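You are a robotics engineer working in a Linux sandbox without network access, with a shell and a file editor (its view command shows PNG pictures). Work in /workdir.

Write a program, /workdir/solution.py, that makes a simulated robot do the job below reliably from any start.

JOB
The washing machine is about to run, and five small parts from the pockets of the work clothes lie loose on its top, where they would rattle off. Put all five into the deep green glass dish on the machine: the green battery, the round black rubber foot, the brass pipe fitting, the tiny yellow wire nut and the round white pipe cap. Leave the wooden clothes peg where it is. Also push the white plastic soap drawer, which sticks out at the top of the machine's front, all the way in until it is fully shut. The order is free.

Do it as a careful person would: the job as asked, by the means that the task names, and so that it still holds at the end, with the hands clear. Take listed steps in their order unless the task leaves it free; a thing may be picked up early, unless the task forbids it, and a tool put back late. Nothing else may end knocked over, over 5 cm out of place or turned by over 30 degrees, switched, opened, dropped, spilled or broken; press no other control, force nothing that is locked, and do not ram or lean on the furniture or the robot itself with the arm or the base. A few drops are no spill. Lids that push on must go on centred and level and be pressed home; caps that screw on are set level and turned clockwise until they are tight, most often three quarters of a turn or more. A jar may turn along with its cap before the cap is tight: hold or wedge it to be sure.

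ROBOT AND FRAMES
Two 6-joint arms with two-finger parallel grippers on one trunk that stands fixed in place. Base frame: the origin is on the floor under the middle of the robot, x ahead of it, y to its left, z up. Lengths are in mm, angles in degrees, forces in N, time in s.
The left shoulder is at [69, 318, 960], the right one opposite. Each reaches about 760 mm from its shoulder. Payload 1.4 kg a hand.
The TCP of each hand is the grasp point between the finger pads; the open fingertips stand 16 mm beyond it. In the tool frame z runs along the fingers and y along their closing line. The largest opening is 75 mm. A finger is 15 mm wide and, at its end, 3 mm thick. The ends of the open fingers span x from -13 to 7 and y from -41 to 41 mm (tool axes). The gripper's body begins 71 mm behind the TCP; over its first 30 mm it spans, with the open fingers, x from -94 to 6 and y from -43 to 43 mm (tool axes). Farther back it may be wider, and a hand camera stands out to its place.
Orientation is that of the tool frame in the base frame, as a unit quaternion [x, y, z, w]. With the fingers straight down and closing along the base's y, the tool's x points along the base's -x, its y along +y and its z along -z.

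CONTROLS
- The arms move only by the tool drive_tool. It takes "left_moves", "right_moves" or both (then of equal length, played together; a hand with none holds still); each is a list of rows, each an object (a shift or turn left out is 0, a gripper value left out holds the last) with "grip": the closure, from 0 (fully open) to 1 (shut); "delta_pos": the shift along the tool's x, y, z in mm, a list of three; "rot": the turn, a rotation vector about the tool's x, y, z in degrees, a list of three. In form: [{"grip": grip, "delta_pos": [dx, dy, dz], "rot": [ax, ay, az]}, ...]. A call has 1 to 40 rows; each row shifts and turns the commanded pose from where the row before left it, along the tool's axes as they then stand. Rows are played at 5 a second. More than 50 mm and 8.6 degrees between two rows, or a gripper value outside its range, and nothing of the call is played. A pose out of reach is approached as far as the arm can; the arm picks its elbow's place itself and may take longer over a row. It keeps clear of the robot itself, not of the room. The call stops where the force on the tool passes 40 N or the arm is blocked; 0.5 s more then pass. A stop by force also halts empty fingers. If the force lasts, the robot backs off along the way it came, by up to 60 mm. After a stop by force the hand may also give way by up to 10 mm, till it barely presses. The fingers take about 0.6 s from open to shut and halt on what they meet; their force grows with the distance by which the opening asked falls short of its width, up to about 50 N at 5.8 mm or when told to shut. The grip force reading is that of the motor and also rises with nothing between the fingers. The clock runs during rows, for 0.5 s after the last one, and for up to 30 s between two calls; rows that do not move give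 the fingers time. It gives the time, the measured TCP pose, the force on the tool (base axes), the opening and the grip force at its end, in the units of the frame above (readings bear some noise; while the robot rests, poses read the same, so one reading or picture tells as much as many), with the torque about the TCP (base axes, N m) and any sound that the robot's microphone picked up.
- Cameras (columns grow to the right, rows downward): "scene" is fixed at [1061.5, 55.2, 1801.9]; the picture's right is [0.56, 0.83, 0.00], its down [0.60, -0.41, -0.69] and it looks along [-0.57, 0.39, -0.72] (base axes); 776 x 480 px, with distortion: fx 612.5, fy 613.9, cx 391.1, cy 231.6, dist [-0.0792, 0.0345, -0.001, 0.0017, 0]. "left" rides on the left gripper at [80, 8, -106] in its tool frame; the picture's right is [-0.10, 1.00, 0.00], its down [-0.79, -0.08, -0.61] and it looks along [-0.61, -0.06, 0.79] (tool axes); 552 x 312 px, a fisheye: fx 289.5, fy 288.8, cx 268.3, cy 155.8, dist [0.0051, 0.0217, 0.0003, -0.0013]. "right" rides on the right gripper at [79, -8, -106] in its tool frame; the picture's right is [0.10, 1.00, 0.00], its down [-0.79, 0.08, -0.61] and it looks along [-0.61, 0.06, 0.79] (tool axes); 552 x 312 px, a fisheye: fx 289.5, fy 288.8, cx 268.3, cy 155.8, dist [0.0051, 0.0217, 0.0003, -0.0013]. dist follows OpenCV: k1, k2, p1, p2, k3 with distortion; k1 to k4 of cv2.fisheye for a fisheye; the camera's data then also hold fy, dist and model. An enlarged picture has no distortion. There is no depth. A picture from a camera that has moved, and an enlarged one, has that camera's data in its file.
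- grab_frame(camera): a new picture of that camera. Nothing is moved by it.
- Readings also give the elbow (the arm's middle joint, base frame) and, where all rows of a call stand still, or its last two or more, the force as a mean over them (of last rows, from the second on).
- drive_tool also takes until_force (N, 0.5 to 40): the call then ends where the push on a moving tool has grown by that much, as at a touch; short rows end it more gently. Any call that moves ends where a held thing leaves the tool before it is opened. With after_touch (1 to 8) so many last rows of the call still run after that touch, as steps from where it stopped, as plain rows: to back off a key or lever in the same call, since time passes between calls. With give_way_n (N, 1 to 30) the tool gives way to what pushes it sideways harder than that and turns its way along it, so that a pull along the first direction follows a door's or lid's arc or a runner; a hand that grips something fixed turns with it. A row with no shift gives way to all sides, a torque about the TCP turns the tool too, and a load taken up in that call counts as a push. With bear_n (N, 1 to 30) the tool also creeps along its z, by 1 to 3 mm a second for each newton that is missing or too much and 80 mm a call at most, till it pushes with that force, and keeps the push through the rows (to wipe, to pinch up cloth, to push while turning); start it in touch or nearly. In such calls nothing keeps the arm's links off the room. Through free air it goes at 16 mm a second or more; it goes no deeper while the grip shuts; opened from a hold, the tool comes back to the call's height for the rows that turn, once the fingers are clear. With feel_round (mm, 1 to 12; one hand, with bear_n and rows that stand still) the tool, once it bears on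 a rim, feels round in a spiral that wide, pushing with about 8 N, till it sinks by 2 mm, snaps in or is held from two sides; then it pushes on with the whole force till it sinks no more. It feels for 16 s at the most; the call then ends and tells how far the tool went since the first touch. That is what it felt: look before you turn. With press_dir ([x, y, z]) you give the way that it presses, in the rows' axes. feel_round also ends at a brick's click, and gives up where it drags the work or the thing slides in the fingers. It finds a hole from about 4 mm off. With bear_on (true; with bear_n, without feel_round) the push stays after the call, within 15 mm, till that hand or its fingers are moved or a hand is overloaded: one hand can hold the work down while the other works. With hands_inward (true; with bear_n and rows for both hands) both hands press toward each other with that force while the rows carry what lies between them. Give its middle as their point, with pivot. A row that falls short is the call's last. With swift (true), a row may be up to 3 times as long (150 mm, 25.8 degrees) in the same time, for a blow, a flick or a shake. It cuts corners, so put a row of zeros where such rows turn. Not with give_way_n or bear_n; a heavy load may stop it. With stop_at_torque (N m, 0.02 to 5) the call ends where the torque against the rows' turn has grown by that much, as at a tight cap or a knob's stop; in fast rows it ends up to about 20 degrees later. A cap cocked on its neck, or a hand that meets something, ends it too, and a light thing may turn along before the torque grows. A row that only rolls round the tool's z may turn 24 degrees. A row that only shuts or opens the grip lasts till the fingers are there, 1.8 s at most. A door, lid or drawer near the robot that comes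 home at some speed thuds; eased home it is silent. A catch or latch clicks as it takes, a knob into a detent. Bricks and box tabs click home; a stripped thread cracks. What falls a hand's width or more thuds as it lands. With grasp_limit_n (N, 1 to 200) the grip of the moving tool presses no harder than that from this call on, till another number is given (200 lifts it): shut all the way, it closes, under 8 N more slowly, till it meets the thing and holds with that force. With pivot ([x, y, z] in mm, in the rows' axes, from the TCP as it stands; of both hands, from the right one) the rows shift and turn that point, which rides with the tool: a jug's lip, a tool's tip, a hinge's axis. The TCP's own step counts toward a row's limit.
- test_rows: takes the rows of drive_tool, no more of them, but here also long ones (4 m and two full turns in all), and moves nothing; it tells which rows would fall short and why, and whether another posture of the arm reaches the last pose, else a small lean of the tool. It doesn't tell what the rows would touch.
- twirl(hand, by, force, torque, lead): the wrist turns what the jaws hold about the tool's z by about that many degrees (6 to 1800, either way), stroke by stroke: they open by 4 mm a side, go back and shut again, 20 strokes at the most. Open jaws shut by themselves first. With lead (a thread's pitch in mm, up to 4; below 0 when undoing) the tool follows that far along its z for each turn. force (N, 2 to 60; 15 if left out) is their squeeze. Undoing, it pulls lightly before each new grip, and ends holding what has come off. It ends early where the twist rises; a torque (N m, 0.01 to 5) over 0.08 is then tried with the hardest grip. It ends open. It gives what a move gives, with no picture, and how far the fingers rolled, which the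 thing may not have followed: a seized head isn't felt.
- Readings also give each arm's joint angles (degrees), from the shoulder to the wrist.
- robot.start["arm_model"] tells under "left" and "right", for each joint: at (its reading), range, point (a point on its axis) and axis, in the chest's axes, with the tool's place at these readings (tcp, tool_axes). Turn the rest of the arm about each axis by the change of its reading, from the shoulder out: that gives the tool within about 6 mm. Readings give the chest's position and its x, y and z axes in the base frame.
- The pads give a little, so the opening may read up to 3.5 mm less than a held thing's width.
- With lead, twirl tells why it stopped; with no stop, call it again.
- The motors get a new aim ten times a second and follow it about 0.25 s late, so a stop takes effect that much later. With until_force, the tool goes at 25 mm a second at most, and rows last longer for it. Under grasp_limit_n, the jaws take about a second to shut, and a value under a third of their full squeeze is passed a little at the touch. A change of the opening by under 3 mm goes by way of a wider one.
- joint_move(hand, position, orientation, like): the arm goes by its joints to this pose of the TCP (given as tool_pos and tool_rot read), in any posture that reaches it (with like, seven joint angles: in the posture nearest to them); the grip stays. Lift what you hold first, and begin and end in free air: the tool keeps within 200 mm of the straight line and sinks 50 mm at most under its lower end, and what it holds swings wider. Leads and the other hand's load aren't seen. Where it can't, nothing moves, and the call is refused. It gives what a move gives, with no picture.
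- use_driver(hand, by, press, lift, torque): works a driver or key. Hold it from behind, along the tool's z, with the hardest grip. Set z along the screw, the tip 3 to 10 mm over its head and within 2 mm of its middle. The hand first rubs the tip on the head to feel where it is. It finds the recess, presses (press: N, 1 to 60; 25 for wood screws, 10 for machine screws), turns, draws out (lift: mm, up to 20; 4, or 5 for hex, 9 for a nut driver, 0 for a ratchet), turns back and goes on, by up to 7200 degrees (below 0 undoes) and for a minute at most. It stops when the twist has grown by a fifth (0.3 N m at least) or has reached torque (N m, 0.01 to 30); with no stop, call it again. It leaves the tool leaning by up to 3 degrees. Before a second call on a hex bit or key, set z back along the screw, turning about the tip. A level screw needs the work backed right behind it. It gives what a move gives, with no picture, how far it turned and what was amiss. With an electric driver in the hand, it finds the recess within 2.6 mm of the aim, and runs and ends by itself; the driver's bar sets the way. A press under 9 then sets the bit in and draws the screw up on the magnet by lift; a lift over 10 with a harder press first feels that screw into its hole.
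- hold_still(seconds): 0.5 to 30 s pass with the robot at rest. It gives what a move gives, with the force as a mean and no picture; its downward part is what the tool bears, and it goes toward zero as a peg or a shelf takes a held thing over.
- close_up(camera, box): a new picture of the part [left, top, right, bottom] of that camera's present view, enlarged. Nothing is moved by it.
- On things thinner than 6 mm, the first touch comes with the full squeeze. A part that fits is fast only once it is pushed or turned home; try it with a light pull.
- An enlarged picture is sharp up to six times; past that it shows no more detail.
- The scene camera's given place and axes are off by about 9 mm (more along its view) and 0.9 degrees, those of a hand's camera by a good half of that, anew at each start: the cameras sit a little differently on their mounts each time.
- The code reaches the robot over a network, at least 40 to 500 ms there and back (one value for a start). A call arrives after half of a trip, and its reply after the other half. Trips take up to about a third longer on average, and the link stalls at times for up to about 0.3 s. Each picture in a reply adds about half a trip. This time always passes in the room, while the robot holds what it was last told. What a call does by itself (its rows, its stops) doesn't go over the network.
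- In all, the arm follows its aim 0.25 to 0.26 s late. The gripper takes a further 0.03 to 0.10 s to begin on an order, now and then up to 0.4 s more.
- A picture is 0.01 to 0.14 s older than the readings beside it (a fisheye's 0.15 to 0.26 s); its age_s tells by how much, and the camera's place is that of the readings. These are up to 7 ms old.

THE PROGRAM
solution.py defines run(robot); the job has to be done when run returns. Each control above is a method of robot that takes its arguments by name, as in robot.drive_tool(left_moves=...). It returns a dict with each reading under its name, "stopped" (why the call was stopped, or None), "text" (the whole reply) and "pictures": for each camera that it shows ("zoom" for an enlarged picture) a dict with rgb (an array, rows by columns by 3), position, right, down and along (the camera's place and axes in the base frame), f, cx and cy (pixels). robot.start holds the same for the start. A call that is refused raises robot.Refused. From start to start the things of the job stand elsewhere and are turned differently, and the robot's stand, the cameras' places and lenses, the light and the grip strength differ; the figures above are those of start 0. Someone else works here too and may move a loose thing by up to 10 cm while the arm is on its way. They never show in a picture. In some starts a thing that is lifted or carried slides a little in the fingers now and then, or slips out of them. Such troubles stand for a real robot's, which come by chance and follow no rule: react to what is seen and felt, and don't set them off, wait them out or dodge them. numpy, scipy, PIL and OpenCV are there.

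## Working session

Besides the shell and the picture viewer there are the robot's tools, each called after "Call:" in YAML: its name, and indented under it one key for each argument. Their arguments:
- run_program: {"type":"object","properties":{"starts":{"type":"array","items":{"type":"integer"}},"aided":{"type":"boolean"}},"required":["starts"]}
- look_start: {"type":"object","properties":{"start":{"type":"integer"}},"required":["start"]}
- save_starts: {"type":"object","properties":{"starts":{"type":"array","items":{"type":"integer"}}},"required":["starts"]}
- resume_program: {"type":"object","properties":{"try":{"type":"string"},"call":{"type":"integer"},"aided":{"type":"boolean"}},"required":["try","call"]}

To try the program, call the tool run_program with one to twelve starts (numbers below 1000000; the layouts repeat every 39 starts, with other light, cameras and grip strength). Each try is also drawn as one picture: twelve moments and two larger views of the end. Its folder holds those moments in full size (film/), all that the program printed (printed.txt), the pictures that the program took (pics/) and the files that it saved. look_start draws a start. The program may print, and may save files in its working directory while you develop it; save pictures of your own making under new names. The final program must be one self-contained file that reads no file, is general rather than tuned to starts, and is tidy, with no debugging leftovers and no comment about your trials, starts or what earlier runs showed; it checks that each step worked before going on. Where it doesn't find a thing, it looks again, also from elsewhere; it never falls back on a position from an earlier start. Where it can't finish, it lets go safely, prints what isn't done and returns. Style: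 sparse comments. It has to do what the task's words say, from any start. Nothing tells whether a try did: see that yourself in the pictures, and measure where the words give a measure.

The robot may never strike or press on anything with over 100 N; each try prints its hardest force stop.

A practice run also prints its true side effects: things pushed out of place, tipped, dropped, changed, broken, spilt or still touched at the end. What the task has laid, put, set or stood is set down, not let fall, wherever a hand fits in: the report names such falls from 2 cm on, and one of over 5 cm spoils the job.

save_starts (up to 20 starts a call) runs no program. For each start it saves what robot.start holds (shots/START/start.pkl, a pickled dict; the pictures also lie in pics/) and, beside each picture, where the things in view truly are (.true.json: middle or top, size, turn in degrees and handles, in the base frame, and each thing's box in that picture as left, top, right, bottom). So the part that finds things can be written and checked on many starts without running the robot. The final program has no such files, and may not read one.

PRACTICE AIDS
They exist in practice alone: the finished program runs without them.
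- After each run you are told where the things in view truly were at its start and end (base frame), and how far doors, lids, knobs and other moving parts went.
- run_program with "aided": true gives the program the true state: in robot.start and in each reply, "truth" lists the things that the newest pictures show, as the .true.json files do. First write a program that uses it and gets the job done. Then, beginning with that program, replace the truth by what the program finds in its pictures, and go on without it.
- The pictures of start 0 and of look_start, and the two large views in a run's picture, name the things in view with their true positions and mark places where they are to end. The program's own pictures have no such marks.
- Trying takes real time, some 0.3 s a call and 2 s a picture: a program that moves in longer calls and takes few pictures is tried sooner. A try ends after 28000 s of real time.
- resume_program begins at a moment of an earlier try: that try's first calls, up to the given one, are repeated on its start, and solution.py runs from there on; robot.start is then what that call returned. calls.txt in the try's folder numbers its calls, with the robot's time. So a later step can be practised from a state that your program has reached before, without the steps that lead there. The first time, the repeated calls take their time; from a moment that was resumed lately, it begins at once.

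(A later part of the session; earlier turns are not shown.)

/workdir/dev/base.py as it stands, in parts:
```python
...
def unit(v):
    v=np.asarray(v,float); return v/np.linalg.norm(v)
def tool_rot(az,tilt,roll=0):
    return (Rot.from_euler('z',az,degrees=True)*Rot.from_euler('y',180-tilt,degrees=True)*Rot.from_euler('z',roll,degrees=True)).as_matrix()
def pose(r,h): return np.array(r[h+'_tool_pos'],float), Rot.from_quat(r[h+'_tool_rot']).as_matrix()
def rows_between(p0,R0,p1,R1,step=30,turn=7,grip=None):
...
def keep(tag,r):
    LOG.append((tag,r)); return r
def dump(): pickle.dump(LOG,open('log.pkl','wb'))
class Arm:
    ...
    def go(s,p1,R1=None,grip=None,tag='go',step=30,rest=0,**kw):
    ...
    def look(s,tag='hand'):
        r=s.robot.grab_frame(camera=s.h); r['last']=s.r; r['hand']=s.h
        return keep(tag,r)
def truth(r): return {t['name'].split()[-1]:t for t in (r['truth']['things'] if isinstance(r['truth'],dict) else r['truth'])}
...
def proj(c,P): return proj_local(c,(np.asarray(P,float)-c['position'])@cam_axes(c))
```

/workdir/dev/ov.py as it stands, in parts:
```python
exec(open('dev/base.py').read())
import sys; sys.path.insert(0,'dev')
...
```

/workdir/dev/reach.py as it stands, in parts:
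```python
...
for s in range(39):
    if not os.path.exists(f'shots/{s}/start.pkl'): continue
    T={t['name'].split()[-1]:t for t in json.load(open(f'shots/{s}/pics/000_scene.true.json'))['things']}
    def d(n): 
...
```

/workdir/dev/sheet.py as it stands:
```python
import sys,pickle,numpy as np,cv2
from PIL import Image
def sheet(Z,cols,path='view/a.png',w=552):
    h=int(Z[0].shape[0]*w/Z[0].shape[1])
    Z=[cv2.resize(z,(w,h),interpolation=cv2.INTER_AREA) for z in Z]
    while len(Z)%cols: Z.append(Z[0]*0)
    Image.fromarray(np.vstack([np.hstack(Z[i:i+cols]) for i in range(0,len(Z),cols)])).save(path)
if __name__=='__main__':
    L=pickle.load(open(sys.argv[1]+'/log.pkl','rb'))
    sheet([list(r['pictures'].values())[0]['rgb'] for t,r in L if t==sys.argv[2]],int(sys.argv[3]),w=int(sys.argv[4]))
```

View /workdir/view/a.png

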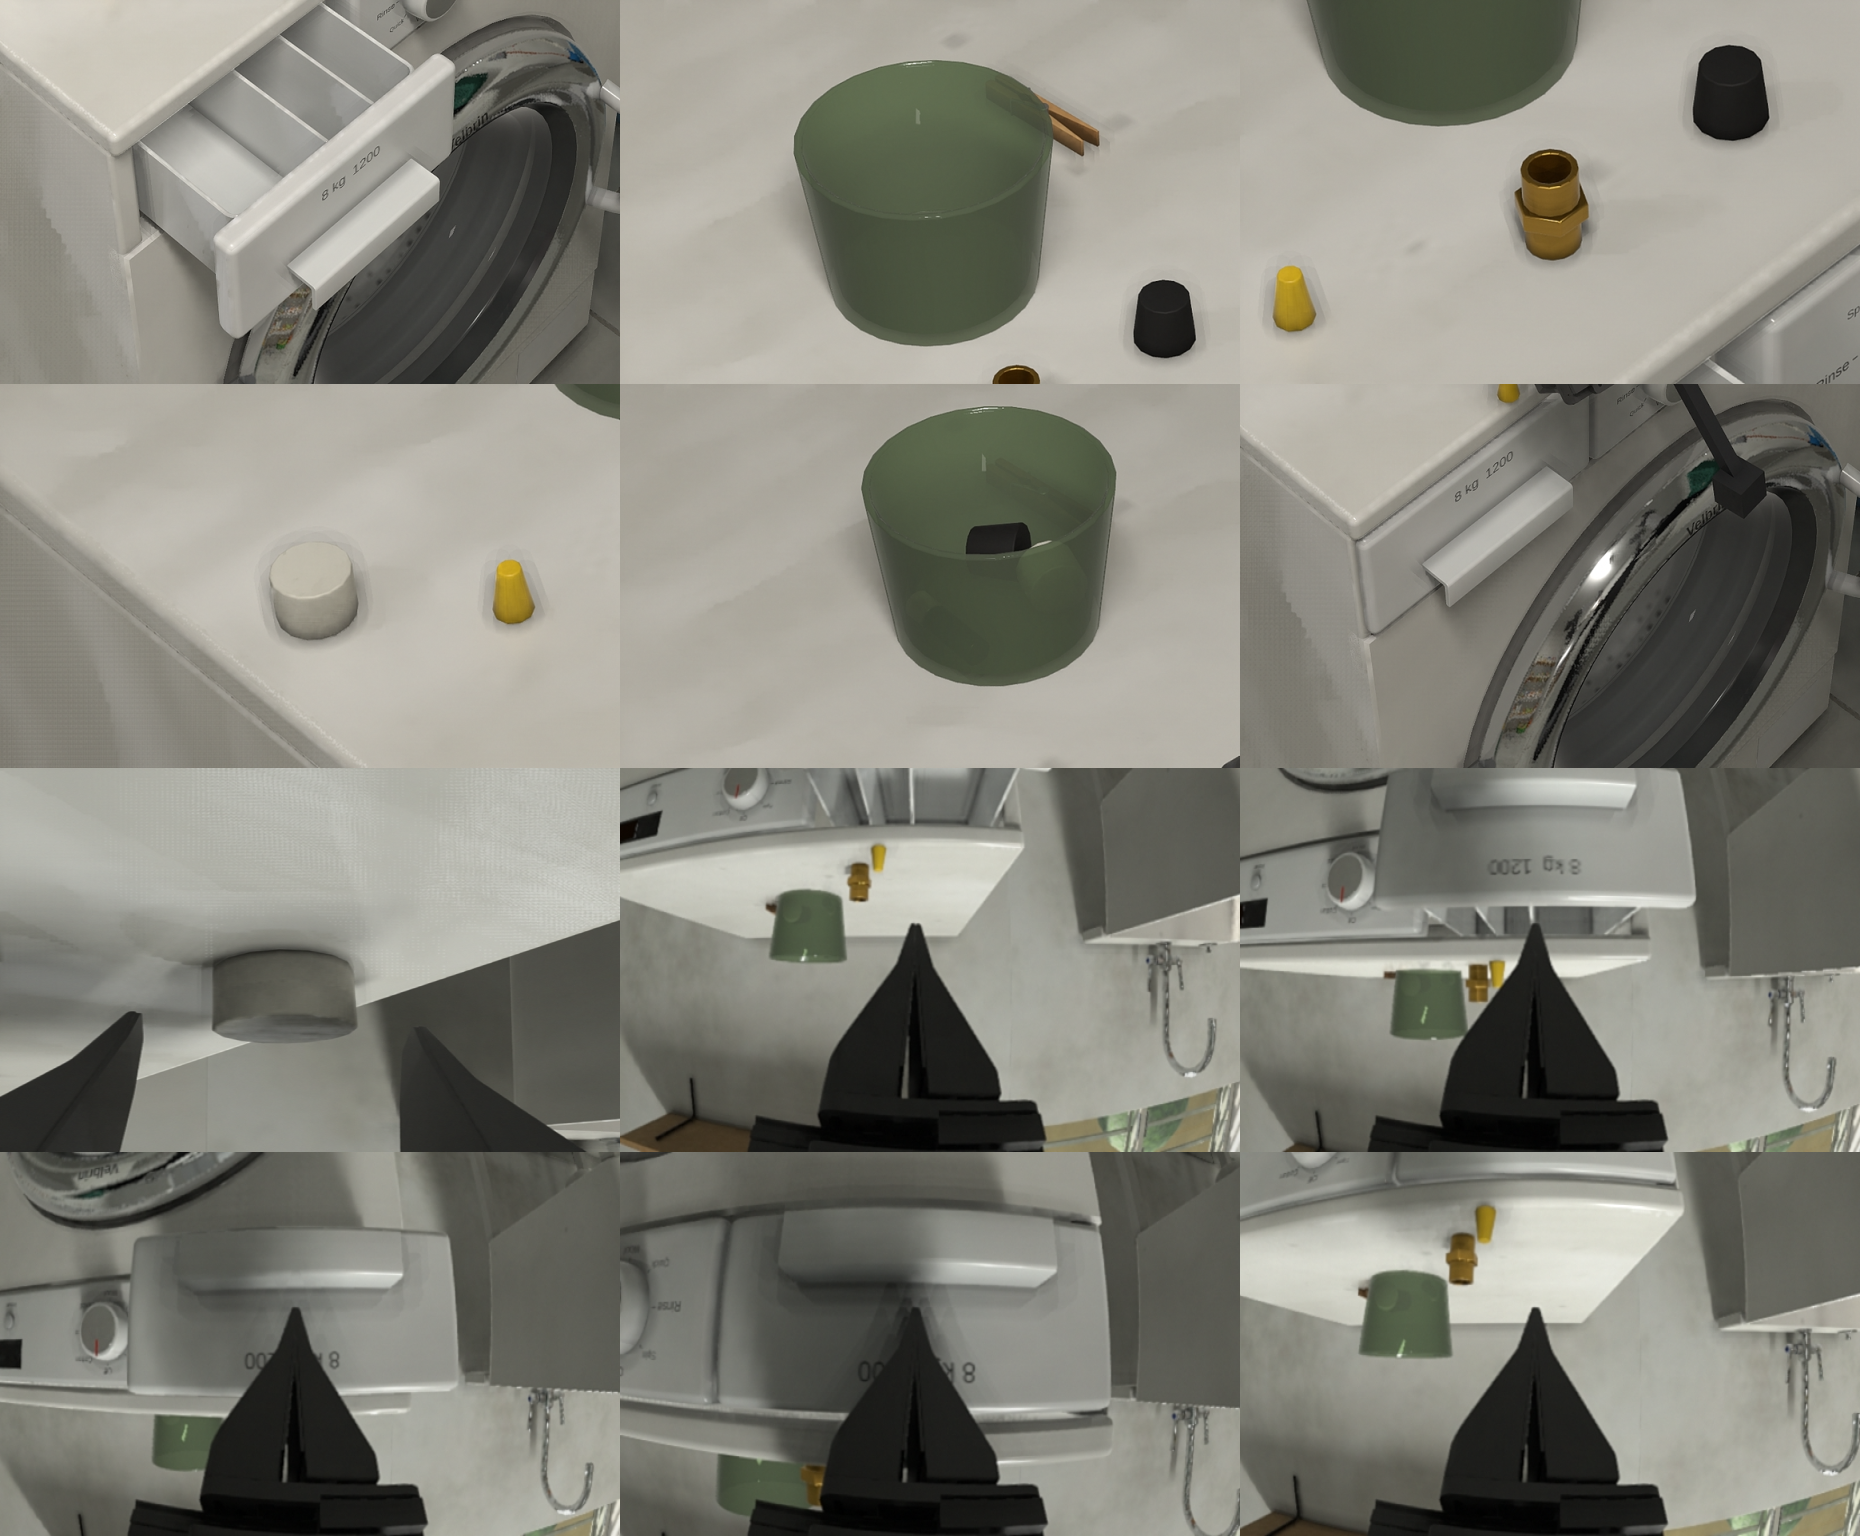

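```bash
cd /workdir; cat dev/base.py > solution.py; cat >> solution.py <<'EOF'
def run(robot):
    h='right'; a=Arm(robot,h)
    a.go(a.cp+[0,0,100]); R=tool_rot(0,45)
    a.go([690,-300,900],R)
    def step(d,n=1,**kw):
        row={'delta_pos':[float(x) for x in a.cR.T@np.array(d,float)/n]}
        r=robot.drive_tool(right_moves=[row]*n,**kw); a.cp=a.cp+d; a.r=r
        return pose(r,h)[0]
    def series(name,d,k,n=1):
        E=np.array([step(d,n)-a.cp for i in range(k)])
        print(name,'x',E[:,0],'z',E[:,2],*(['y',E[:,1]] if name=='y3' else []))
    series('zero',[0,0,0],2)
    series('tiny',[0,0.05,0],4)
    series('down3',[0,0,-3],8)
    series('tiny5',[0,0.25,0],3,5)
    series('up3',[0,0,3],8)
    series('fwd3',[3,0,0],4)
    series('back3',[-3,0,0],4)
    series('y3',[0,3,0],4)
    series('down60',[0,0,-60],1,4)
    series('tiny',[0,0.05,0],4)
    series('up60',[0,0,60],1,4)
    series('tiny1',[0,1,0],6)
    series('down40 slow',[0,0,-40],1,20)
    series('up40 slow',[0,0,40],1,20)
    for tgt in ([690,-280,880],[560,-250,900],[715,-300,870]):
        tgt=np.array(tgt,float); p=step(tgt-a.cp,8); E=[p-tgt]
        for i in range(6):
            p=step(0.6*(tgt-p)); E.append(p-tgt)
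        print('servo',*np.array(E).T,a.cp-tgt)
EOF
cat > dev/top.py <<'EOF'
exec(open('dev/base.py').read())
import sys,json; sys.path.insert(0,'dev')
from sheet import sheet
Z=[]
for s,z in ((21,850),(21,893)):
    d=pickle.load(open(f'shots/{s}/start.pkl','rb')); c=d['pictures']['scene']
    x,y=np.meshgrid(np.arange(-200,1300,2.),np.arange(600,-600,-2.))
    u=proj(c,np.stack([x,y,0*x+z],-1)).astype('f4')
    im=cv2.remap(c['rgb'],u[...,0],u[...,1],cv2.INTER_CUBIC)
    for g in range(-200,1300,100): im[::4,(g+200)//2]=(255,255,0); cv2.putText(im,str(g),((g+200)//2,12),0,0.4,(255,0,0))
    for g in range(-500,600,100): im[(600-g)//2,::4]=(255,255,0); cv2.putText(im,str(g),(0,(600-g)//2),0,0.4,(255,0,0))
    for t in json.load(open(f'shots/{s}/pics/000_scene.true.json'))['things']:
        cv2.circle(im,(int(t['centre'][0]+200)//2,int(600-t['centre'][1])//2),2,(255,0,0),-1)
    Z.append(im)
sheet(Z,2,w=750)
EOF
python3 dev/top.py
```

```text
(no output)
```

Call:
run_program:
  starts: [0]
  aided: true

```text
start 0: the program ran to its end; ended at 84 s after 74 calls; force stops 0; side effects: none; picture: runs/008_start0/film.png
truly, at the start (base frame, mm): small battery middle [566.0, 429.0, 857.0], turned -164.0 degrees; glass dish middle [605.0, 604.0, 893.0], turned 113.0 degrees; chair foot middle [468.0, 498.0, 863.0], turned 7.0 degrees; brass nipple middle [425.0, 527.0, 868.0], turned 43.0 degrees; wire nut middle [446.0, 569.0, 861.0], turned -172.0 degrees; pipe cap middle [369.0, 614.0, 861.0], turned 4.0 degrees; washing machine soap drawer middle [362.0, 483.0, 770.0], slid to 100.0 (shut 0.0, open 200.0); washing machine program dial middle [495.0, 361.0, 776.0], turned to -0.0 degrees (shut 0.0, open 315.0)
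truly, at the end (base frame, mm): small battery middle [566.0, 429.0, 857.0], turned -164.0 degrees; glass dish middle [605.0, 604.0, 893.0], turned 113.0 degrees; chair foot middle [468.0, 498.0, 863.0], turned 7.0 degrees; brass nipple middle [425.0, 527.0, 868.0], turned 43.0 degrees; wire nut middle [446.0, 569.0, 861.0], turned -172.0 degrees; pipe cap middle [369.0, 614.0, 861.0], turned 4.0 degrees; washing machine soap drawer middle [362.0, 483.0, 770.0], slid to 100.0 (shut 0.0, open 200.0); washing machine program dial middle [495.0, 361.0, 776.0], turned to -0.0 degrees (shut 0.0, open 315.0)
truly, parts that move: washing machine soap drawer slides from 0 (shut) to 200 (open) mm: 100 at the start, 100 to 100 on the way, 100 at the end; washing machine program dial turns from 0 (shut) to 315 (open) degrees: -0 at the start, -0 to -0 on the way, -0 at the end
go 1.4 cmd [ 397.4 -300.9  983.5] err [ 0.4  0.5 -7.3] [-0.1  0.7  0.1] [-4.9, -0.1, -3.8] 74.9 None
go 4.4 cmd [ 690. -300.  900.] err [-0.5 -1.8  6. ] [-0.3 -0.1  0. ] [-15.8, -0.1, -1.1] 74.9 None
zero x [1.3 1.3] z [6.2 6.1]
tiny x [ 0.6  0.6 -0.2 -0.2] z [3.3 3.1 1.7 1.7]
down3 x [ 0.3 -0.8  0.3 -0.1 -0.9 -1.1  0.3  0.7] z [1.9 0.5 3.3 2.3 0.1 0.1 1.8 2.3]
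tiny5 x [0.6 0.5 0.5] z [2.  1.8 1.7]
up3 x [ 0.6 -1.  -1.8 -2.2 -0.1 -0.5 -1.5 -1.2] z [-0.5 -5.1 -8.3 -9.3 -4.4 -4.1 -6.3 -4.3]
fwd3 x [2.3 0.4 0.8 0.9] z [10.2  5.8  5.9  6.6]
back3 x [-0.3 -2.3 -1.6 -1.6] z [ -6.4 -13.1 -11.5 -11.3]
y3 x [-2.  -2.2 -1.9 -1.9] z [-11.3 -11.4 -11.1 -11.1] y [-0.4 -0.2 -0.4 -0.7]
down60 x [3.6] z [7.8]
tiny x [3.5 1.7 1.7 1.4] z [7.9 4.1 4.  3.1]
up60 x [-1.4] z [-15.4]
tiny1 x [-0.6 -0.6 -0.6 -0.3 -0.9  0.7] z [-10.8  -9.   -9.   -8.1  -8.9  -4.1]
down40 slow x [-1.5] z [-4.]
up40 slow x [-0.7] z [-7.4]
servo [-0.4 -1.   0.9  1.8 -1.8 -1.3  0.5] [ 1.2  1.   0.5  0.7 -0.6  0.   0.5] [-5.  -2.   2.6  2.8 -6.3 -4.   2.7] [ 1.1 -1.7  7.1]
servo [ 0.7  0.7  0.4  0.1 -0.4 -0.4 -0.4] [-0.4  0.4  0.5  0.5  0.1 -0.1  0.2] [-5.8 -2.1 -1.   0.5  0.3 -0.1 -0.1] [-0.7 -0.6  4.9]
servo [ 2.4 -2.8  3.2 -4.2  6.9 -9.6  7.9] [ 3.4  1.8  0.1  0.1 -0.2  0.  -1. ] [  8.1  -8.5   7.9 -19.4  28.7 -29.2  28.7] [ 2.5 -3.1  7.4]
```

View /workdir/view/a.png

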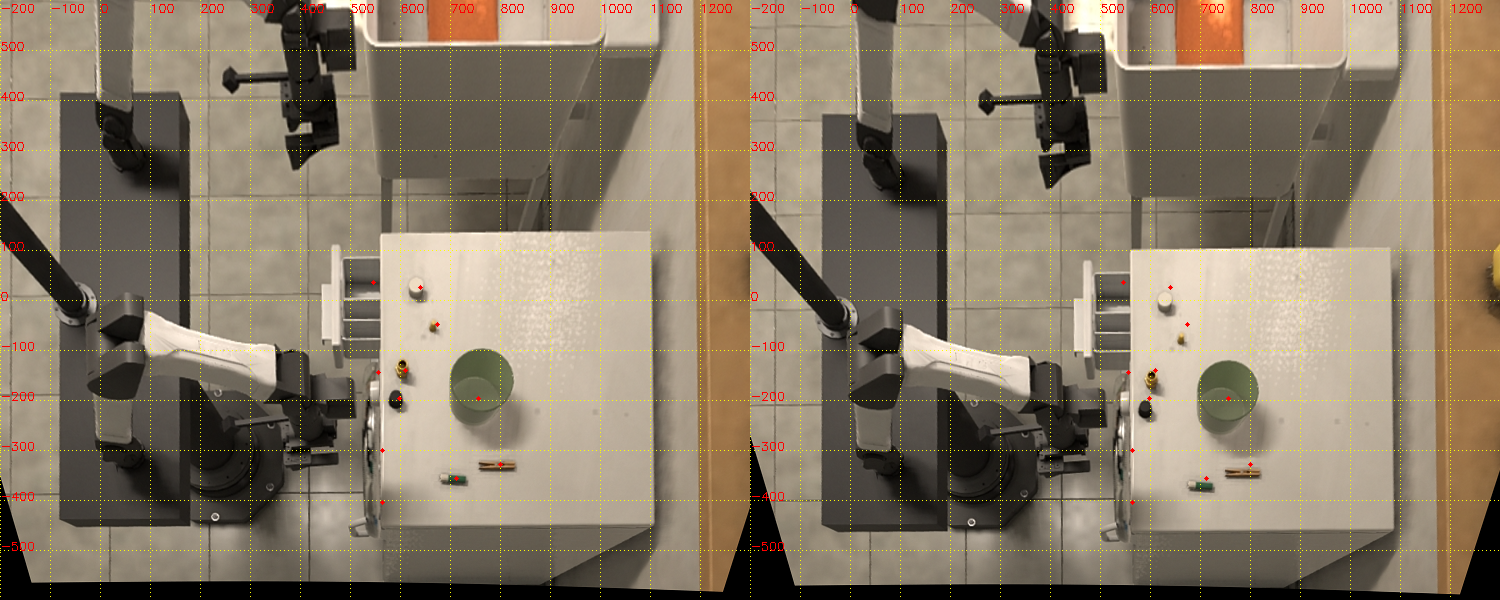

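```bash
cd /workdir; cat > dev/kin.py <<'EOF'
BASES={'left':np.array([60.,300.,960.]),'right':np.array([60.,-300.,960.])}
def rot(ax,a): return Rot.from_euler(ax,a,degrees=True).as_matrix()
def fk(h,q,K=(20,264,245,60,73.8,166.3,44.0)):
    R=rot('z',q[0]); p=BASES[h]+R@[K[0],0,0]
    R=R@rot('y',q[1]); p=p+R@[0,0,K[1]]
    R=R@rot('y',q[2]); p=p+R@[-K[3],0,K[2]]
    R=R@rot('y',q[3]); p=p+R@[0,0,K[4]]
    R=R@rot('x',q[4])@rot('z',q[5]); p=p+R@[K[6],0,K[5]]
    return p,R
def joints(r,h):
    a=r[h+'_joint angles']; s=1 if h=='right' else -1
    return np.array([s*a[0],a[1],a[3],a[4],s*(a[5]-90),s*a[6]])
EOF
cat > dev/t.py <<'EOF'
exec(open('dev/base.py').read()); exec(open('dev/kin.py').read())
from scipy.optimize import least_squares
D=[]
for run,h in (('003_start38','right'),('004_start0','left'),('007_start20','right')):
    D+=[(h,joints(r,h),pose(r,h)) for t,r in pickle.load(open(f'runs/{run}/log.pkl','rb')) if t=='go']
f=lambda K:np.array([fk(h,q,K)[0]-p for h,q,(p,R) in D]).ravel()
s=least_squares(f,(20,264,245,60,73.8,166.3,44.0)); print(s.x,np.abs(s.fun).max(),np.abs(f((20,264,245,60,73.8,166.3,44.0))).max())
print(np.abs([Rot.from_matrix(fk(h,q)[1]@R.T).as_rotvec(degrees=True) for h,q,(p,R) in D]).max(0))
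EOF
python3 dev/t.py
cat dev/base.py dev/kin.py > solution.py; cat >> solution.py <<'EOF'
def run(robot):
    h='right'; a=Arm(robot,h)
    a.go(a.cp+[0,0,100])
    q=np.array([0,55,50,32,0,0.]); a.go(*fk(h,q))
    def step(dq,n=1):
        nonlocal q
        q=q+dq; p,R=fk(h,q)
        r=robot.drive_tool(right_moves=rows_between(a.cp,a.cR,p,R)); a.cp,a.cR=p,R
        return joints(r,h)-q
    for j,s in ((0,0.2),(1,0.3),(2,0.3),(3,0.4),(4,0.4)):
        E=np.array([step(np.eye(6)[j]*s*d) for d in [1]*7+[-1]*10+[1]*7])
        print(j,E[:,j],'others',E[0],E[-1])
EOF
```

```text
[ 20.1 263.9 245.   59.9  73.9 166.3  43.9] 0.9208025068725192 1.085089948062432
[0.1 0.2 0.2]
```

Call:
run_program:
  starts: [0]
  aided: true

```text
start 0: the program ran to its end; ended at 114 s after 122 calls; force stops 0; side effects: none; picture: runs/009_start0/film.png
truly, at the start (base frame, mm): small battery middle [566.0, 429.0, 857.0], turned -164.0 degrees; glass dish middle [605.0, 604.0, 893.0], turned 113.0 degrees; chair foot middle [468.0, 498.0, 863.0], turned 7.0 degrees; brass nipple middle [425.0, 527.0, 868.0], turned 43.0 degrees; wire nut middle [446.0, 569.0, 861.0], turned -172.0 degrees; pipe cap middle [369.0, 614.0, 861.0], turned 4.0 degrees; washing machine soap drawer middle [362.0, 483.0, 770.0], slid to 100.0 (shut 0.0, open 200.0); washing machine program dial middle [495.0, 361.0, 776.0], turned to -0.0 degrees (shut 0.0, open 315.0)
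truly, at the end (base frame, mm): small battery middle [566.0, 429.0, 857.0], turned -164.0 degrees; glass dish middle [605.0, 604.0, 893.0], turned 113.0 degrees; chair foot middle [468.0, 498.0, 863.0], turned 7.0 degrees; brass nipple middle [425.0, 527.0, 868.0], turned 43.0 degrees; wire nut middle [446.0, 569.0, 861.0], turned -172.0 degrees; pipe cap middle [369.0, 614.0, 861.0], turned 4.0 degrees; washing machine soap drawer middle [362.0, 483.0, 770.0], slid to 100.0 (shut 0.0, open 200.0); washing machine program dial middle [495.0, 361.0, 776.0], turned to -0.0 degrees (shut 0.0, open 315.0)
truly, parts that move: washing machine soap drawer slides from 0 (shut) to 200 (open) mm: 100 at the start, 100 to 100 on the way, 100 at the end; washing machine program dial turns from 0 (shut) to 315 (open) degrees: -0 at the start, -0 to -0 on the way, -0 at the end
go 1.4 cmd [ 397.4 -300.9  983.5] err [ 0.7  0.2 -7.4] [-0.1  0.7  0.1] [-2.4, 0.0, -3.1] 74.9 None
go 4.1 cmd [ 680.  -300.   900.4] err [-1.5 -2.7  3.7] [-0.1  0.2 -0. ] [-14.3, 0.2, -1.8] 74.9 None
0 [-0.2 -0.3 -0.3 -0.2 -0.3 -0.3 -0.2 -0.1 -0.1  0.1  0.1  0.2  0.1  0.1  0.3  0.1  0.1 -0.  -0.  -0.  -0.2 -0.2 -0.1 -0.2] others [-0.2 -0.2 -1.   1.   0.  -0.2] [-0.2  0.2  1.1 -0.8 -0.1  0. ]
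1 [-0.1 -0.5 -0.6 -0.9 -0.7 -0.8 -0.6 -0.4  0.1  0.3  0.5  0.9  1.1  1.2  1.3  1.3  1.5  0.8  0.6  0.2  0.  -0.1 -0.5 -0.5] others [ 0.  -0.1  0.8 -0.4  0.2  0.1] [ 0.  -0.5 -0.1  0.1  0.1  0.1]
2 [-0.6 -0.9 -0.3  0.1 -0.2 -0.5 -0.6 -0.3 -0.6 -0.4 -1.  -0.4 -0.3  0.2 -0.4 -0.1 -0.4 -0.7 -0.1 -0.5  0.4 -0.1  0.4 -0.1] others [ 0.  -0.4 -0.6  0.2  0.2  0.1] [-0.1  0.3 -0.1  0.5  0.2  0.1]
3 [-0.4 -0.8  0.4 -0.2 -0.6  0.1 -0.4  0.3  0.   0.7  0.5  0.9  0.1  0.6  0.7 -0.5 -0.  -0.3 -0.1 -0.2  0.5 -0.2 -0.1 -0.2] others [-0.1  0.5  0.6 -0.4  0.2  0. ] [ 0.   0.4  0.2 -0.2  0.2  0.1]
4 [-0.1 -0.5 -0.3 -0.  -0.5 -0.5 -0.5 -0.2  0.2  0.2  0.   0.2  0.3  0.4  0.5  0.7  0.4  0.  -0.  -0.4 -0.5 -0.4 -0.2 -0.6] others [ 0.1  0.3 -0.1  0.  -0.1  0.1] [-0.1  0.2 -0.7  0.5 -0.6  0.1]
```

```bash
cd /workdir
cat >> dev/kin.py <<'EOF'
def ik(h,P,R):
    w=P-R@np.array([44,0,166.3])-BASES[h]
    q1=np.arctan2(w[...,1],w[...,0]); c,s=np.cos(q1)[...,None],np.sin(q1)[...,None]
    out,side=c*R[...,0,:]+s*R[...,1,:],c*R[...,1,:]-s*R[...,0,:]
    p=np.arctan2(out[...,2],R[...,2,2])%(2*np.pi)
    r=np.hypot(w[...,0],w[...,1])-20-73.9*np.sin(p); z=w[...,2]-73.9*np.cos(p)
    b=np.arccos(np.clip((r*r+z*z-264**2-252.24**2)/(2*264*252.24),-1,1))
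    q2=np.arctan2(r,z)-np.arctan2(252.24*np.sin(b),264+252.24*np.cos(b)); q3=b+np.arctan2(60,245)
    return np.degrees(np.stack([q1,q2,q3,p-q2-q3,-np.arcsin(np.clip(side[...,2],-1,1)),np.arctan2(side[...,0],side[...,1])],-1))
EOF
cat dev/base.py dev/kin.py > solution.py; cat >> solution.py <<'EOF'
def run(robot):
    import builtins; builtins.print=lambda *a,**k:None
    keep('start',robot.start); cam=robot.start['pictures']['scene']
    T=truth(robot.start); D=np.array(T['dish']['centre'])
    A={h:Arm(robot,h) for h in BASES}
    def jgo(a,q1,grip=None):
        q0=ik(a.h,a.cp,a.cR); n=int(np.abs(q1-q0).max()/3)+2; rows=[]
        for i in range(1,n+1):
            p,R=fk(a.h,q0+(q1-q0)*i/n); rows+=rows_between(a.cp,a.cR,p,R,step=45,grip=grip); a.cp,a.cR=p,R
        rows+=[{}]
        for i in range(0,len(rows),40): a.r=keep('go',robot.drive_tool(**{a.h+'_moves':rows[i:i+40]}))
    for h,a in A.items():
        a.go(a.cp+[0,0,80]); jgo(a,np.array([70 if h=='left' else -70,-15,105,70,0,0.]))
    keep('scene',robot.grab_frame(camera='scene'))
    H=np.array(T['drawer']['handles'][0]); ax=-unit(T['drawer']['axis']); ay=np.cross([0,0,1],ax); O=H+ax*125-ay*190; O[2]=850
    for x0,x1 in ((-20,300),(250,560)):
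        for y0,y1 in ((-320,25),(-25,320)):
            u=proj(cam,[O+ax*x+ay*y+[0,0,z] for x in (x0,x1) for y in (y0,y1) for z in (0,40)])
            keep('tile',robot.close_up(camera='scene',box=[int(v) for v in np.clip([*u.min(0),*u.max(0)],0,[775,479,775,479])]))
    hd=min(BASES,key=lambda h:np.linalg.norm(D-BASES[h]))
    for h,a in A.items():
        B=BASES[h]; used=False
        for name in ('battery','foot','nipple','nut','cap','dish'):
            c=np.array(T[name]['centre']); dist=np.linalg.norm((c-B)[:2])-20; az=np.degrees(np.arctan2(*(c-B)[1::-1]))
            if h!=hd and dist>680: continue
            if name=='dish': c=c-unit((c-B)*[1,1,0])*40
            def sol(z):
                for tilt in range(20,90,2):
                    q=ik(h,np.array([c[0],c[1],z]),tool_rot(az,tilt))
                    if q[2]>40 and q[3]<85: return q
                return q
            near=np.linalg.norm((c-D)[:2])<150
            zs=(1040,) if name=='dish' else (1020,975) if near else (1020,960,925)
            for z in zs:
                jgo(a,sol(z),grip=0.0 if z>1000 else 0.3); a.look()
            if len(zs)>1: jgo(a,sol(1020))
            used=True
        if used: jgo(a,np.array([70 if h=='left' else -70,-15,105,70,0,0.]))
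    dump()
EOF
```

```text
(no output)
```

Call:
run_program:
  starts: [1,5,7,12,19,24,26,33]
  aided: true

```text
start 1: the program ran to its end; ended at 76 s after 47 calls; force stops 0; side effects: none; picture: runs/010_start1/film.png
truly, at the start (base frame, mm): small battery middle [306.0, -681.0, 857.0], turned 138.0 degrees; glass dish middle [514.0, -664.0, 893.0], turned -97.0 degrees; chair foot middle [240.0, -591.0, 863.0], turned 170.0 degrees; brass nipple middle [356.0, -566.0, 868.0], turned 23.0 degrees; wire nut middle [418.0, -422.0, 861.0], turned -150.0 degrees; pipe cap middle [486.0, -488.0, 861.0], turned 26.0 degrees; washing machine soap drawer middle [447.0, -326.0, 770.0], slid to 100.0 (shut 0.0, open 200.0); washing machine start button middle [148.0, -650.0, 760.0], slid to -0.0 (shut 0.0, open 2.0); washing machine power button middle [222.0, -575.0, 760.0], slid to -0.0 (shut 0.0, open 2.0); clothes peg middle [373.0, -758.0, 855.0], turned -45.0 degrees; washing machine program dial middle [326.0, -460.0, 776.0], turned to -0.0 degrees (shut 0.0, open 315.0)
truly, at the end (base frame, mm): small battery middle [306.0, -681.0, 857.0], turned 138.0 degrees; glass dish middle [514.0, -664.0, 893.0], turned -97.0 degrees; chair foot middle [240.0, -591.0, 863.0], turned 170.0 degrees; brass nipple middle [356.0, -566.0, 868.0], turned 23.0 degrees; wire nut middle [418.0, -422.0, 861.0], turned -150.0 degrees; pipe cap middle [486.0, -488.0, 861.0], turned 26.0 degrees; washing machine soap drawer middle [447.0, -326.0, 770.0], slid to 100.0 (shut 0.0, open 200.0); washing machine power button middle [222.0, -575.0, 760.0], slid to -0.0 (shut 0.0, open 2.0); washing machine start button middle [148.0, -650.0, 760.0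], slid to -0.0 (shut 0.0, open 2.0); washing machine program dial middle [326.0, -460.0, 776.0], turned to -0.0 degrees (shut 0.0, open 315.0); clothes peg middle [373.0, -758.0, 855.0], turned -45.0 degrees
truly, parts that move: washing machine soap drawer slides from 0 (shut) to 200 (open) mm: 100 at the start, 100 to 100 on the way, 100 at the end; washing machine start button slides from 0 (shut) to 2 (open) mm: -0 at the start, -0 to -0 on the way, -0 at the end; washing machine power button slides from 0 (shut) to 2 (open) mm: -0 at the start, -0 to -0 on the way, -0 at the end; washing machine program dial turns from 0 (shut) to 315 (open) degrees: -0 at the start, -0 to -0 on the way, -0 at the end

start 5: the program ran to its end; ended at 93 s after 55 calls; force stops 0; side effects: none; picture: runs/010_start5/film.png
truly, at the start (base frame, mm): small battery middle [735.0, -191.0, 857.0], turned 107.0 degrees; glass dish middle [738.0, -58.0, 893.0], turned -160.0 degrees; chair foot middle [587.0, -205.0, 863.0], turned -127.0 degrees; brass nipple middle [593.0, -67.0, 868.0], turned -87.0 degrees; wire nut middle [637.0, -32.0, 861.0], turned -160.0 degrees; pipe cap middle [702.0, 77.0, 861.0], turned -63.0 degrees; washing machine soap drawer middle [547.0, 136.0, 770.0], slid to 100.0 (shut 0.0, open 200.0); washing machine start button middle [564.0, -305.0, 760.0], slid to -0.0 (shut 0.0, open 2.0); washing machine power button middle [564.0, -200.0, 760.0], slid to -0.0 (shut 0.0, open 2.0); washing machine program dial middle [556.0, -45.0, 776.0], turned to -0.0 degrees (shut 0.0, open 315.0); clothes peg middle [800.0, -200.0, 855.0], turned 0.0 degrees
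truly, at the end (base frame, mm): small battery middle [735.0, -191.0, 857.0], turned 107.0 degrees; glass dish middle [738.0, -58.0, 893.0], turned -160.0 degrees; chair foot middle [587.0, -205.0, 863.0], turned -127.0 degrees; brass nipple middle [593.0, -67.0, 868.0], turned -87.0 degrees; wire nut middle [637.0, -32.0, 861.0], turned -160.0 degrees; pipe cap middle [702.0, 77.0, 861.0], turned -63.0 degrees; washing machine soap drawer middle [547.0, 136.0, 770.0], slid to 100.0 (shut 0.0, open 200.0)
truly, parts that move: washing machine soap drawer slides from 0 (shut) to 200 (open) mm: 100 at the start, 100 to 100 on the way, 100 at the end; washing machine start button slides from 0 (shut) to 2 (open) mm: -0 at the start, -0 to -0 on the way, -0 at the end; washing machine power button slides from 0 (shut) to 2 (open) mm: -0 at the start, -0 to -0 on the way, -0 at the end; washing machine program dial turns from 0 (shut) to 315 (open) degrees: -0 at the start, -0 to -0 on the way, -0 at the end

start 7: the program ran to its end; ended at 67 s after 47 calls; force stops 0; side effects: none; picture: runs/010_start7/film.png
truly, at the start (base frame, mm): small battery middle [411.0, -445.0, 857.0], turned 148.0 degrees; glass dish middle [621.0, -535.0, 893.0], turned 35.0 degrees; chair foot middle [312.0, -547.0, 863.0], turned 120.0 degrees; brass nipple middle [431.0, -525.0, 868.0], turned -144.0 degrees; wire nut middle [532.0, -399.0, 861.0], turned 130.0 degrees; pipe cap middle [600.0, -338.0, 861.0], turned -36.0 degrees; washing machine soap drawer middle [447.0, -326.0, 770.0], slid to 100.0 (shut 0.0, open 200.0); washing machine program dial middle [326.0, -460.0, 776.0], turned to -0.0 degrees (shut 0.0, open 315.0); clothes peg middle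 [466.0, -665.0, 855.0], turned -45.0 degrees
truly, at the end (base frame, mm): small battery middle [411.0, -445.0, 857.0], turned 148.0 degrees; glass dish middle [621.0, -535.0, 893.0], turned 35.0 degrees; chair foot middle [312.0, -547.0, 863.0], turned 120.0 degrees; brass nipple middle [431.0, -525.0, 868.0], turned -144.0 degrees; wire nut middle [532.0, -399.0, 861.0], turned 130.0 degrees; pipe cap middle [600.0, -338.0, 861.0], turned -36.0 degrees; washing machine soap drawer middle [447.0, -326.0, 770.0], slid to 100.0 (shut 0.0, open 200.0); washing machine power button middle [222.0, -575.0, 760.0], slid to -0.0 (shut 0.0, open 2.0); washing machine start button middle [148.0, -650.0, 760.0], slid to -0.0 (shut 0.0, open 2.0); washing machine program dial middle [326.0, -460.0, 776.0], turned to -0.0 degrees (shut 0.0, open 315.0); clothes peg middle [466.0, -665.0, 855.0], turned -45.0 degrees
truly, parts that move: washing machine soap drawer slides from 0 (shut) to 200 (open) mm: 100 at the start, 100 to 100 on the way, 100 at the end; washing machine program dial turns from 0 (shut) to 315 (open) degrees: -0 at the start, -0 to -0 on the way, -0 at the end; washing machine power button slides from 0 (shut) to 2 (open) mm: -0 at the start, -0 to -0 on the way, -0 at the end; washing machine start button slides from 0 (shut) to 2 (open) mm: -0 at the start, -0 to -0 on the way, -0 at the end

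start 12: the program ran to its end; ended at 79 s after 47 calls; force stops 0; side effects: none; picture: runs/010_start12/film.png
truly, at the start (base frame, mm): small battery middle [-8.0, -694.0, 857.0], turned 168.0 degrees; glass dish middle [285.0, -850.0, 893.0], turned 47.0 degrees; chair foot middle [128.0, -807.0, 863.0], turned 142.0 degrees; brass nipple middle [115.0, -551.0, 868.0], turned -69.0 degrees; wire nut middle [216.0, -547.0, 861.0], turned -48.0 degrees; pipe cap middle [308.0, -652.0, 861.0], turned -111.0 degrees; washing machine soap drawer middle [286.0, -447.0, 770.0], slid to 100.0 (shut 0.0, open 200.0); washing machine program dial middle [105.0, -456.0, 776.0], turned to -0.0 degrees (shut 0.0, open 315.0)
truly, at the end (base frame, mm): small battery middle [-8.0, -694.0, 857.0], turned 168.0 degrees; glass dish middle [285.0, -850.0, 893.0], turned 47.0 degrees; chair foot middle [128.0, -807.0, 863.0], turned 142.0 degrees; brass nipple middle [115.0, -551.0, 868.0], turned -69.0 degrees; wire nut middle [216.0, -547.0, 861.0], turned -48.0 degrees; pipe cap middle [308.0, -652.0, 861.0], turned -111.0 degrees; washing machine soap drawer middle [286.0, -447.0, 770.0], slid to 100.0 (shut 0.0, open 200.0); washing machine program dial middle [105.0, -456.0, 776.0], turned to -0.0 degrees (shut 0.0, open 315.0); washing machine power button middle [-50.0, -464.0, 760.0], slid to -0.0 (shut 0.0, open 2.0); clothes peg middle [0.0, -875.0, 855.0], turned -90.0 degrees
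truly, parts that move: washing machine soap drawer slides from 0 (shut) to 200 (open) mm: 100 at the start, 100 to 100 on the way, 100 at the end; washing machine program dial turns from 0 (shut) to 315 (open) degrees: -0 at the start, -0 to -0 on the way, -0 at the end; washing machine power button slides from 0 (shut) to 2 (open) mm: -0 at the start, -0 to -0 on the way, -0 at the end; washing machine start button slides from 0 (shut) to 2 (open) mm: -0 at the start, -0 to -0 on the way, -0 at the end

start 19: the program ran to its end; ended at 85 s after 47 calls; force stops 0; side effects: none; picture: runs/010_start19/film.png
truly, at the start (base frame, mm): small battery middle [646.0, 364.0, 857.0], turned -115.0 degrees; glass dish middle [622.0, 518.0, 893.0], turned 106.0 degrees; chair foot middle [558.0, 344.0, 863.0], turned -129.0 degrees; brass nipple middle [484.0, 449.0, 868.0], turned 20.0 degrees; wire nut middle [470.0, 361.0, 861.0], turned 141.0 degrees; pipe cap middle [371.0, 489.0, 861.0], turned 10.0 degrees; washing machine soap drawer middle [362.0, 412.0, 770.0], slid to 100.0 (shut 0.0, open 200.0)
truly, at the end (base frame, mm): small battery middle [646.0, 364.0, 857.0], turned -115.0 degrees; glass dish middle [622.0, 518.0, 893.0], turned 106.0 degrees; chair foot middle [558.0, 344.0, 863.0], turned -129.0 degrees; brass nipple middle [484.0, 449.0, 868.0], turned 20.0 degrees; wire nut middle [470.0, 361.0, 861.0], turned 141.0 degrees; pipe cap middle [371.0, 489.0, 861.0], turned 10.0 degrees; washing machine soap drawer middle [362.0, 412.0, 770.0], slid to 100.0 (shut 0.0, open 200.0)
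truly, parts that move: washing machine soap drawer slides from 0 (shut) to 200 (open) mm: 100 at the start, 100 to 100 on the way, 100 at the end; washing machine program dial turns from 0 (shut) to 315 (open) degrees: -0 at the start, -0 to -0 on the way, -0 at the end; washing machine power button slides from 0 (shut) to 2 (open) mm: -0 at the start, -0 to -0 on the way, -0 at the end; washing machine start button slides from 0 (shut) to 2 (open) mm: -0 at the start, -0 to -0 on the way, -0 at the end

start 24: the program ran to its end; ended at 65 s after 43 calls; force stops 0; side effects: none; picture: runs/010_start24/film.png
truly, at the start (base frame, mm): small battery middle [774.0, 235.0, 857.0], turned -142.0 degrees; glass dish middle [644.0, 508.0, 893.0], turned 137.0 degrees; chair foot middle [630.0, 387.0, 863.0], turned -17.0 degrees; brass nipple middle [542.0, 412.0, 868.0], turned -148.0 degrees; wire nut middle [410.0, 499.0, 861.0], turned 119.0 degrees; pipe cap middle [458.0, 602.0, 861.0], turned -49.0 degrees; washing machine soap drawer middle [362.0, 483.0, 770.0], slid to 100.0 (shut 0.0, open 200.0); washing machine program dial middle [495.0, 361.0, 776.0], turned to -0.0 degrees (shut 0.0, open 315.0); washing machine power button middle [611.0, 257.0, 760.0], slid to -0.0 (shut 0.0, open 2.0); washing machine start button middle [685.0, 183.0, 760.0], slid to -0.0 (shut 0.0, open 2.0); clothes peg middle [818.0, 384.0, 855.0], turned 45.0 degrees
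truly, at the end (base frame, mm): small battery middle [774.0, 235.0, 857.0], turned -142.0 degrees; glass dish middle [644.0, 508.0, 893.0], turned 137.0 degrees; chair foot middle [630.0, 387.0, 863.0], turned -17.0 degrees; brass nipple middle [542.0, 412.0, 868.0], turned -148.0 degrees; wire nut middle [410.0, 499.0, 861.0], turned 119.0 degrees; pipe cap middle [458.0, 602.0, 861.0], turned -49.0 degrees; washing machine soap drawer middle [362.0, 483.0, 770.0], slid to 100.0 (shut 0.0, open 200.0)
truly, parts that move: washing machine soap drawer slides from 0 (shut) to 200 (open) mm: 100 at the start, 100 to 100 on the way, 100 at the end; washing machine program dial turns from 0 (shut) to 315 (open) degrees: -0 at the start, -0 to -0 on the way, -0 at the end; washing machine power button slides from 0 (shut) to 2 (open) mm: -0 at the start, -0 to -0 on the way, -0 at the end; washing machine start button slides from 0 (shut) to 2 (open) mm: -0 at the start, -0 to -0 on the way, -0 at the end

start 26: the program ran to its end; ended at 122 s after 67 calls; force stops 0; side effects: none; picture: runs/010_start26/film.png
truly, at the start (base frame, mm): small battery middle [588.0, -319.0, 857.0], turned 157.0 degrees; glass dish middle [772.0, -96.0, 893.0], turned 169.0 degrees; chair foot middle [612.0, -55.0, 863.0], turned -134.0 degrees; brass nipple middle [616.0, 21.0, 868.0], turned 170.0 degrees; wire nut middle [721.0, 0.0, 861.0], turned 39.0 degrees; pipe cap middle [654.0, 77.0, 861.0], turned -22.0 degrees; washing machine soap drawer middle [547.0, 86.0, 770.0], slid to 100.0 (shut 0.0, open 200.0); washing machine power button middle [564.0, -250.0, 760.0], slid to -0.0 (shut 0.0, open 2.0); washing machine start button middle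 [564.0, -355.0, 760.0], slid to -0.0 (shut 0.0, open 2.0); washing machine program dial middle [556.0, -95.0, 776.0], turned to -0.0 degrees (shut 0.0, open 315.0); clothes peg middle [800.0, -247.0, 855.0], turned 0.0 degrees
truly, at the end (base frame, mm): small battery middle [588.0, -319.0, 857.0], turned 157.0 degrees; glass dish middle [772.0, -96.0, 893.0], turned 169.0 degrees; chair foot middle [612.0, -55.0, 863.0], turned -134.0 degrees; brass nipple middle [616.0, 21.0, 868.0], turned 170.0 degrees; wire nut middle [721.0, 0.0, 861.0], turned 39.0 degrees; pipe cap middle [654.0, 77.0, 861.0], turned -22.0 degrees; washing machine soap drawer middle [547.0, 86.0, 770.0], slid to 100.0 (shut 0.0, open 200.0)
truly, parts that move: washing machine soap drawer slides from 0 (shut) to 200 (open) mm: 100 at the start, 100 to 100 on the way, 100 at the end; washing machine power button slides from 0 (shut) to 2 (open) mm: -0 at the start, -0 to -0 on the way, -0 at the end; washing machine start button slides from 0 (shut) to 2 (open) mm: -0 at the start, -0 to -0 on the way, -0 at the end; washing machine program dial turns from 0 (shut) to 315 (open) degrees: -0 at the start, -0 to -0 on the way, -0 at the end

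start 33: the program ran to its end; ended at 123 s after 61 calls; force stops 0; side effects: none; picture: runs/010_start33/film.png
truly, at the start (base frame, mm): small battery middle [377.0, -315.0, 857.0], turned -22.0 degrees; glass dish middle [810.0, -334.0, 893.0], turned -135.0 degrees; chair foot middle [679.0, -335.0, 863.0], turned -22.0 degrees; brass nipple middle [712.0, -153.0, 868.0], turned 179.0 degrees; wire nut middle [624.0, -77.0, 861.0], turned 132.0 degrees; pipe cap middle [742.0, -70.0, 861.0], turned 48.0 degrees; washing machine soap drawer middle [589.0, -44.0, 770.0], slid to 100.0 (shut 0.0, open 200.0); washing machine power button middle [363.0, -293.0, 760.0], slid to -0.0 (shut 0.0, open 2.0); washing machine start button middle [289.0, -367.0, 760.0], slid to -0.0 (shut 0.0, open 2.0); washing machine program dial middle [467.0, -177.0, 776.0], turned to -0.0 degrees (shut 0.0, open 315.0); clothes peg middle [626.0, -484.0, 855.0], turned -45.0 degrees
truly, at the end (base frame, mm): small battery middle [377.0, -315.0, 857.0], turned -22.0 degrees; glass dish middle [810.0, -334.0, 893.0], turned -135.0 degrees; chair foot middle [679.0, -335.0, 863.0], turned -22.0 degrees; brass nipple middle [712.0, -153.0, 868.0], turned 179.0 degrees; wire nut middle [624.0, -77.0, 861.0], turned 132.0 degrees; pipe cap middle [742.0, -70.0, 861.0], turned 48.0 degrees; washing machine soap drawer middle [589.0, -44.0, 770.0], slid to 100.0 (shut 0.0, open 200.0); washing machine start button middle [289.0, -367.0, 760.0], slid to -0.0 (shut 0.0, open 2.0); washing machine power button middle [363.0, -293.0, 760.0], slid to -0.0 (shut 0.0, open 2.0)
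truly, parts that move: washing machine soap drawer slides from 0 (shut) to 200 (open) mm: 100 at the start, 100 to 100 on the way, 100 at the end; washing machine power button slides from 0 (shut) to 2 (open) mm: -0 at the start, -0 to -0 on the way, -0 at the end; washing machine start button slides from 0 (shut) to 2 (open) mm: -0 at the start, -0 to -0 on the way, -0 at the end; washing machine program dial turns from 0 (shut) to 315 (open) degrees: -0 at the start, -0 to -0 on the way, -0 at the end
```

```bash
cd /workdir; ls dev runs; python3 - <<'EOF'
import sys,pickle; sys.path.insert(0,'dev')
from sheet import sheet
Z=[]
for s in (7,12,19,26):
    L=pickle.load(open(f'runs/010_start{s}/log.pkl','rb'))
    g=lambda tag:[list(r['pictures'].values())[0] for t,r in L if t==tag]
    T=g('tile'); print(s,[(t['rgb'].shape[:2],int(t['f'])) for t in T],len(g('hand')))
    Z+=[g('scene')[0]['rgb'],T[1]['rgb'],g('hand')[-2]['rgb']]
sheet(Z,3,w=480)
EOF
```

```text
dev:
base.py
kin.py
ov.py
reach.py
shape.py
sheet.py
t.py
top.py

runs:
003_start38
004_start0
005_start0
006_start0
007_start20
008_start0
009_start0
010_start1
010_start12
010_start19
010_start24
010_start26
010_start33
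010_start5
010_start7
7 [((481, 776), 1491), ((481, 776), 1258), ((481, 776), 1517), ((481, 776), 1156)] 16
12 [((481, 776), 1377), ((481, 776), 1745), ((481, 776), 1541), ((481, 776), 1653)] 16
19 [((481, 776), 1501), ((481, 776), 2086), ((481, 776), 1963), ((481, 776), 2348)] 16
26 [((481, 776), 1132), ((481, 776), 1192), ((481, 776), 1365), ((481, 776), 1108)] 24
```

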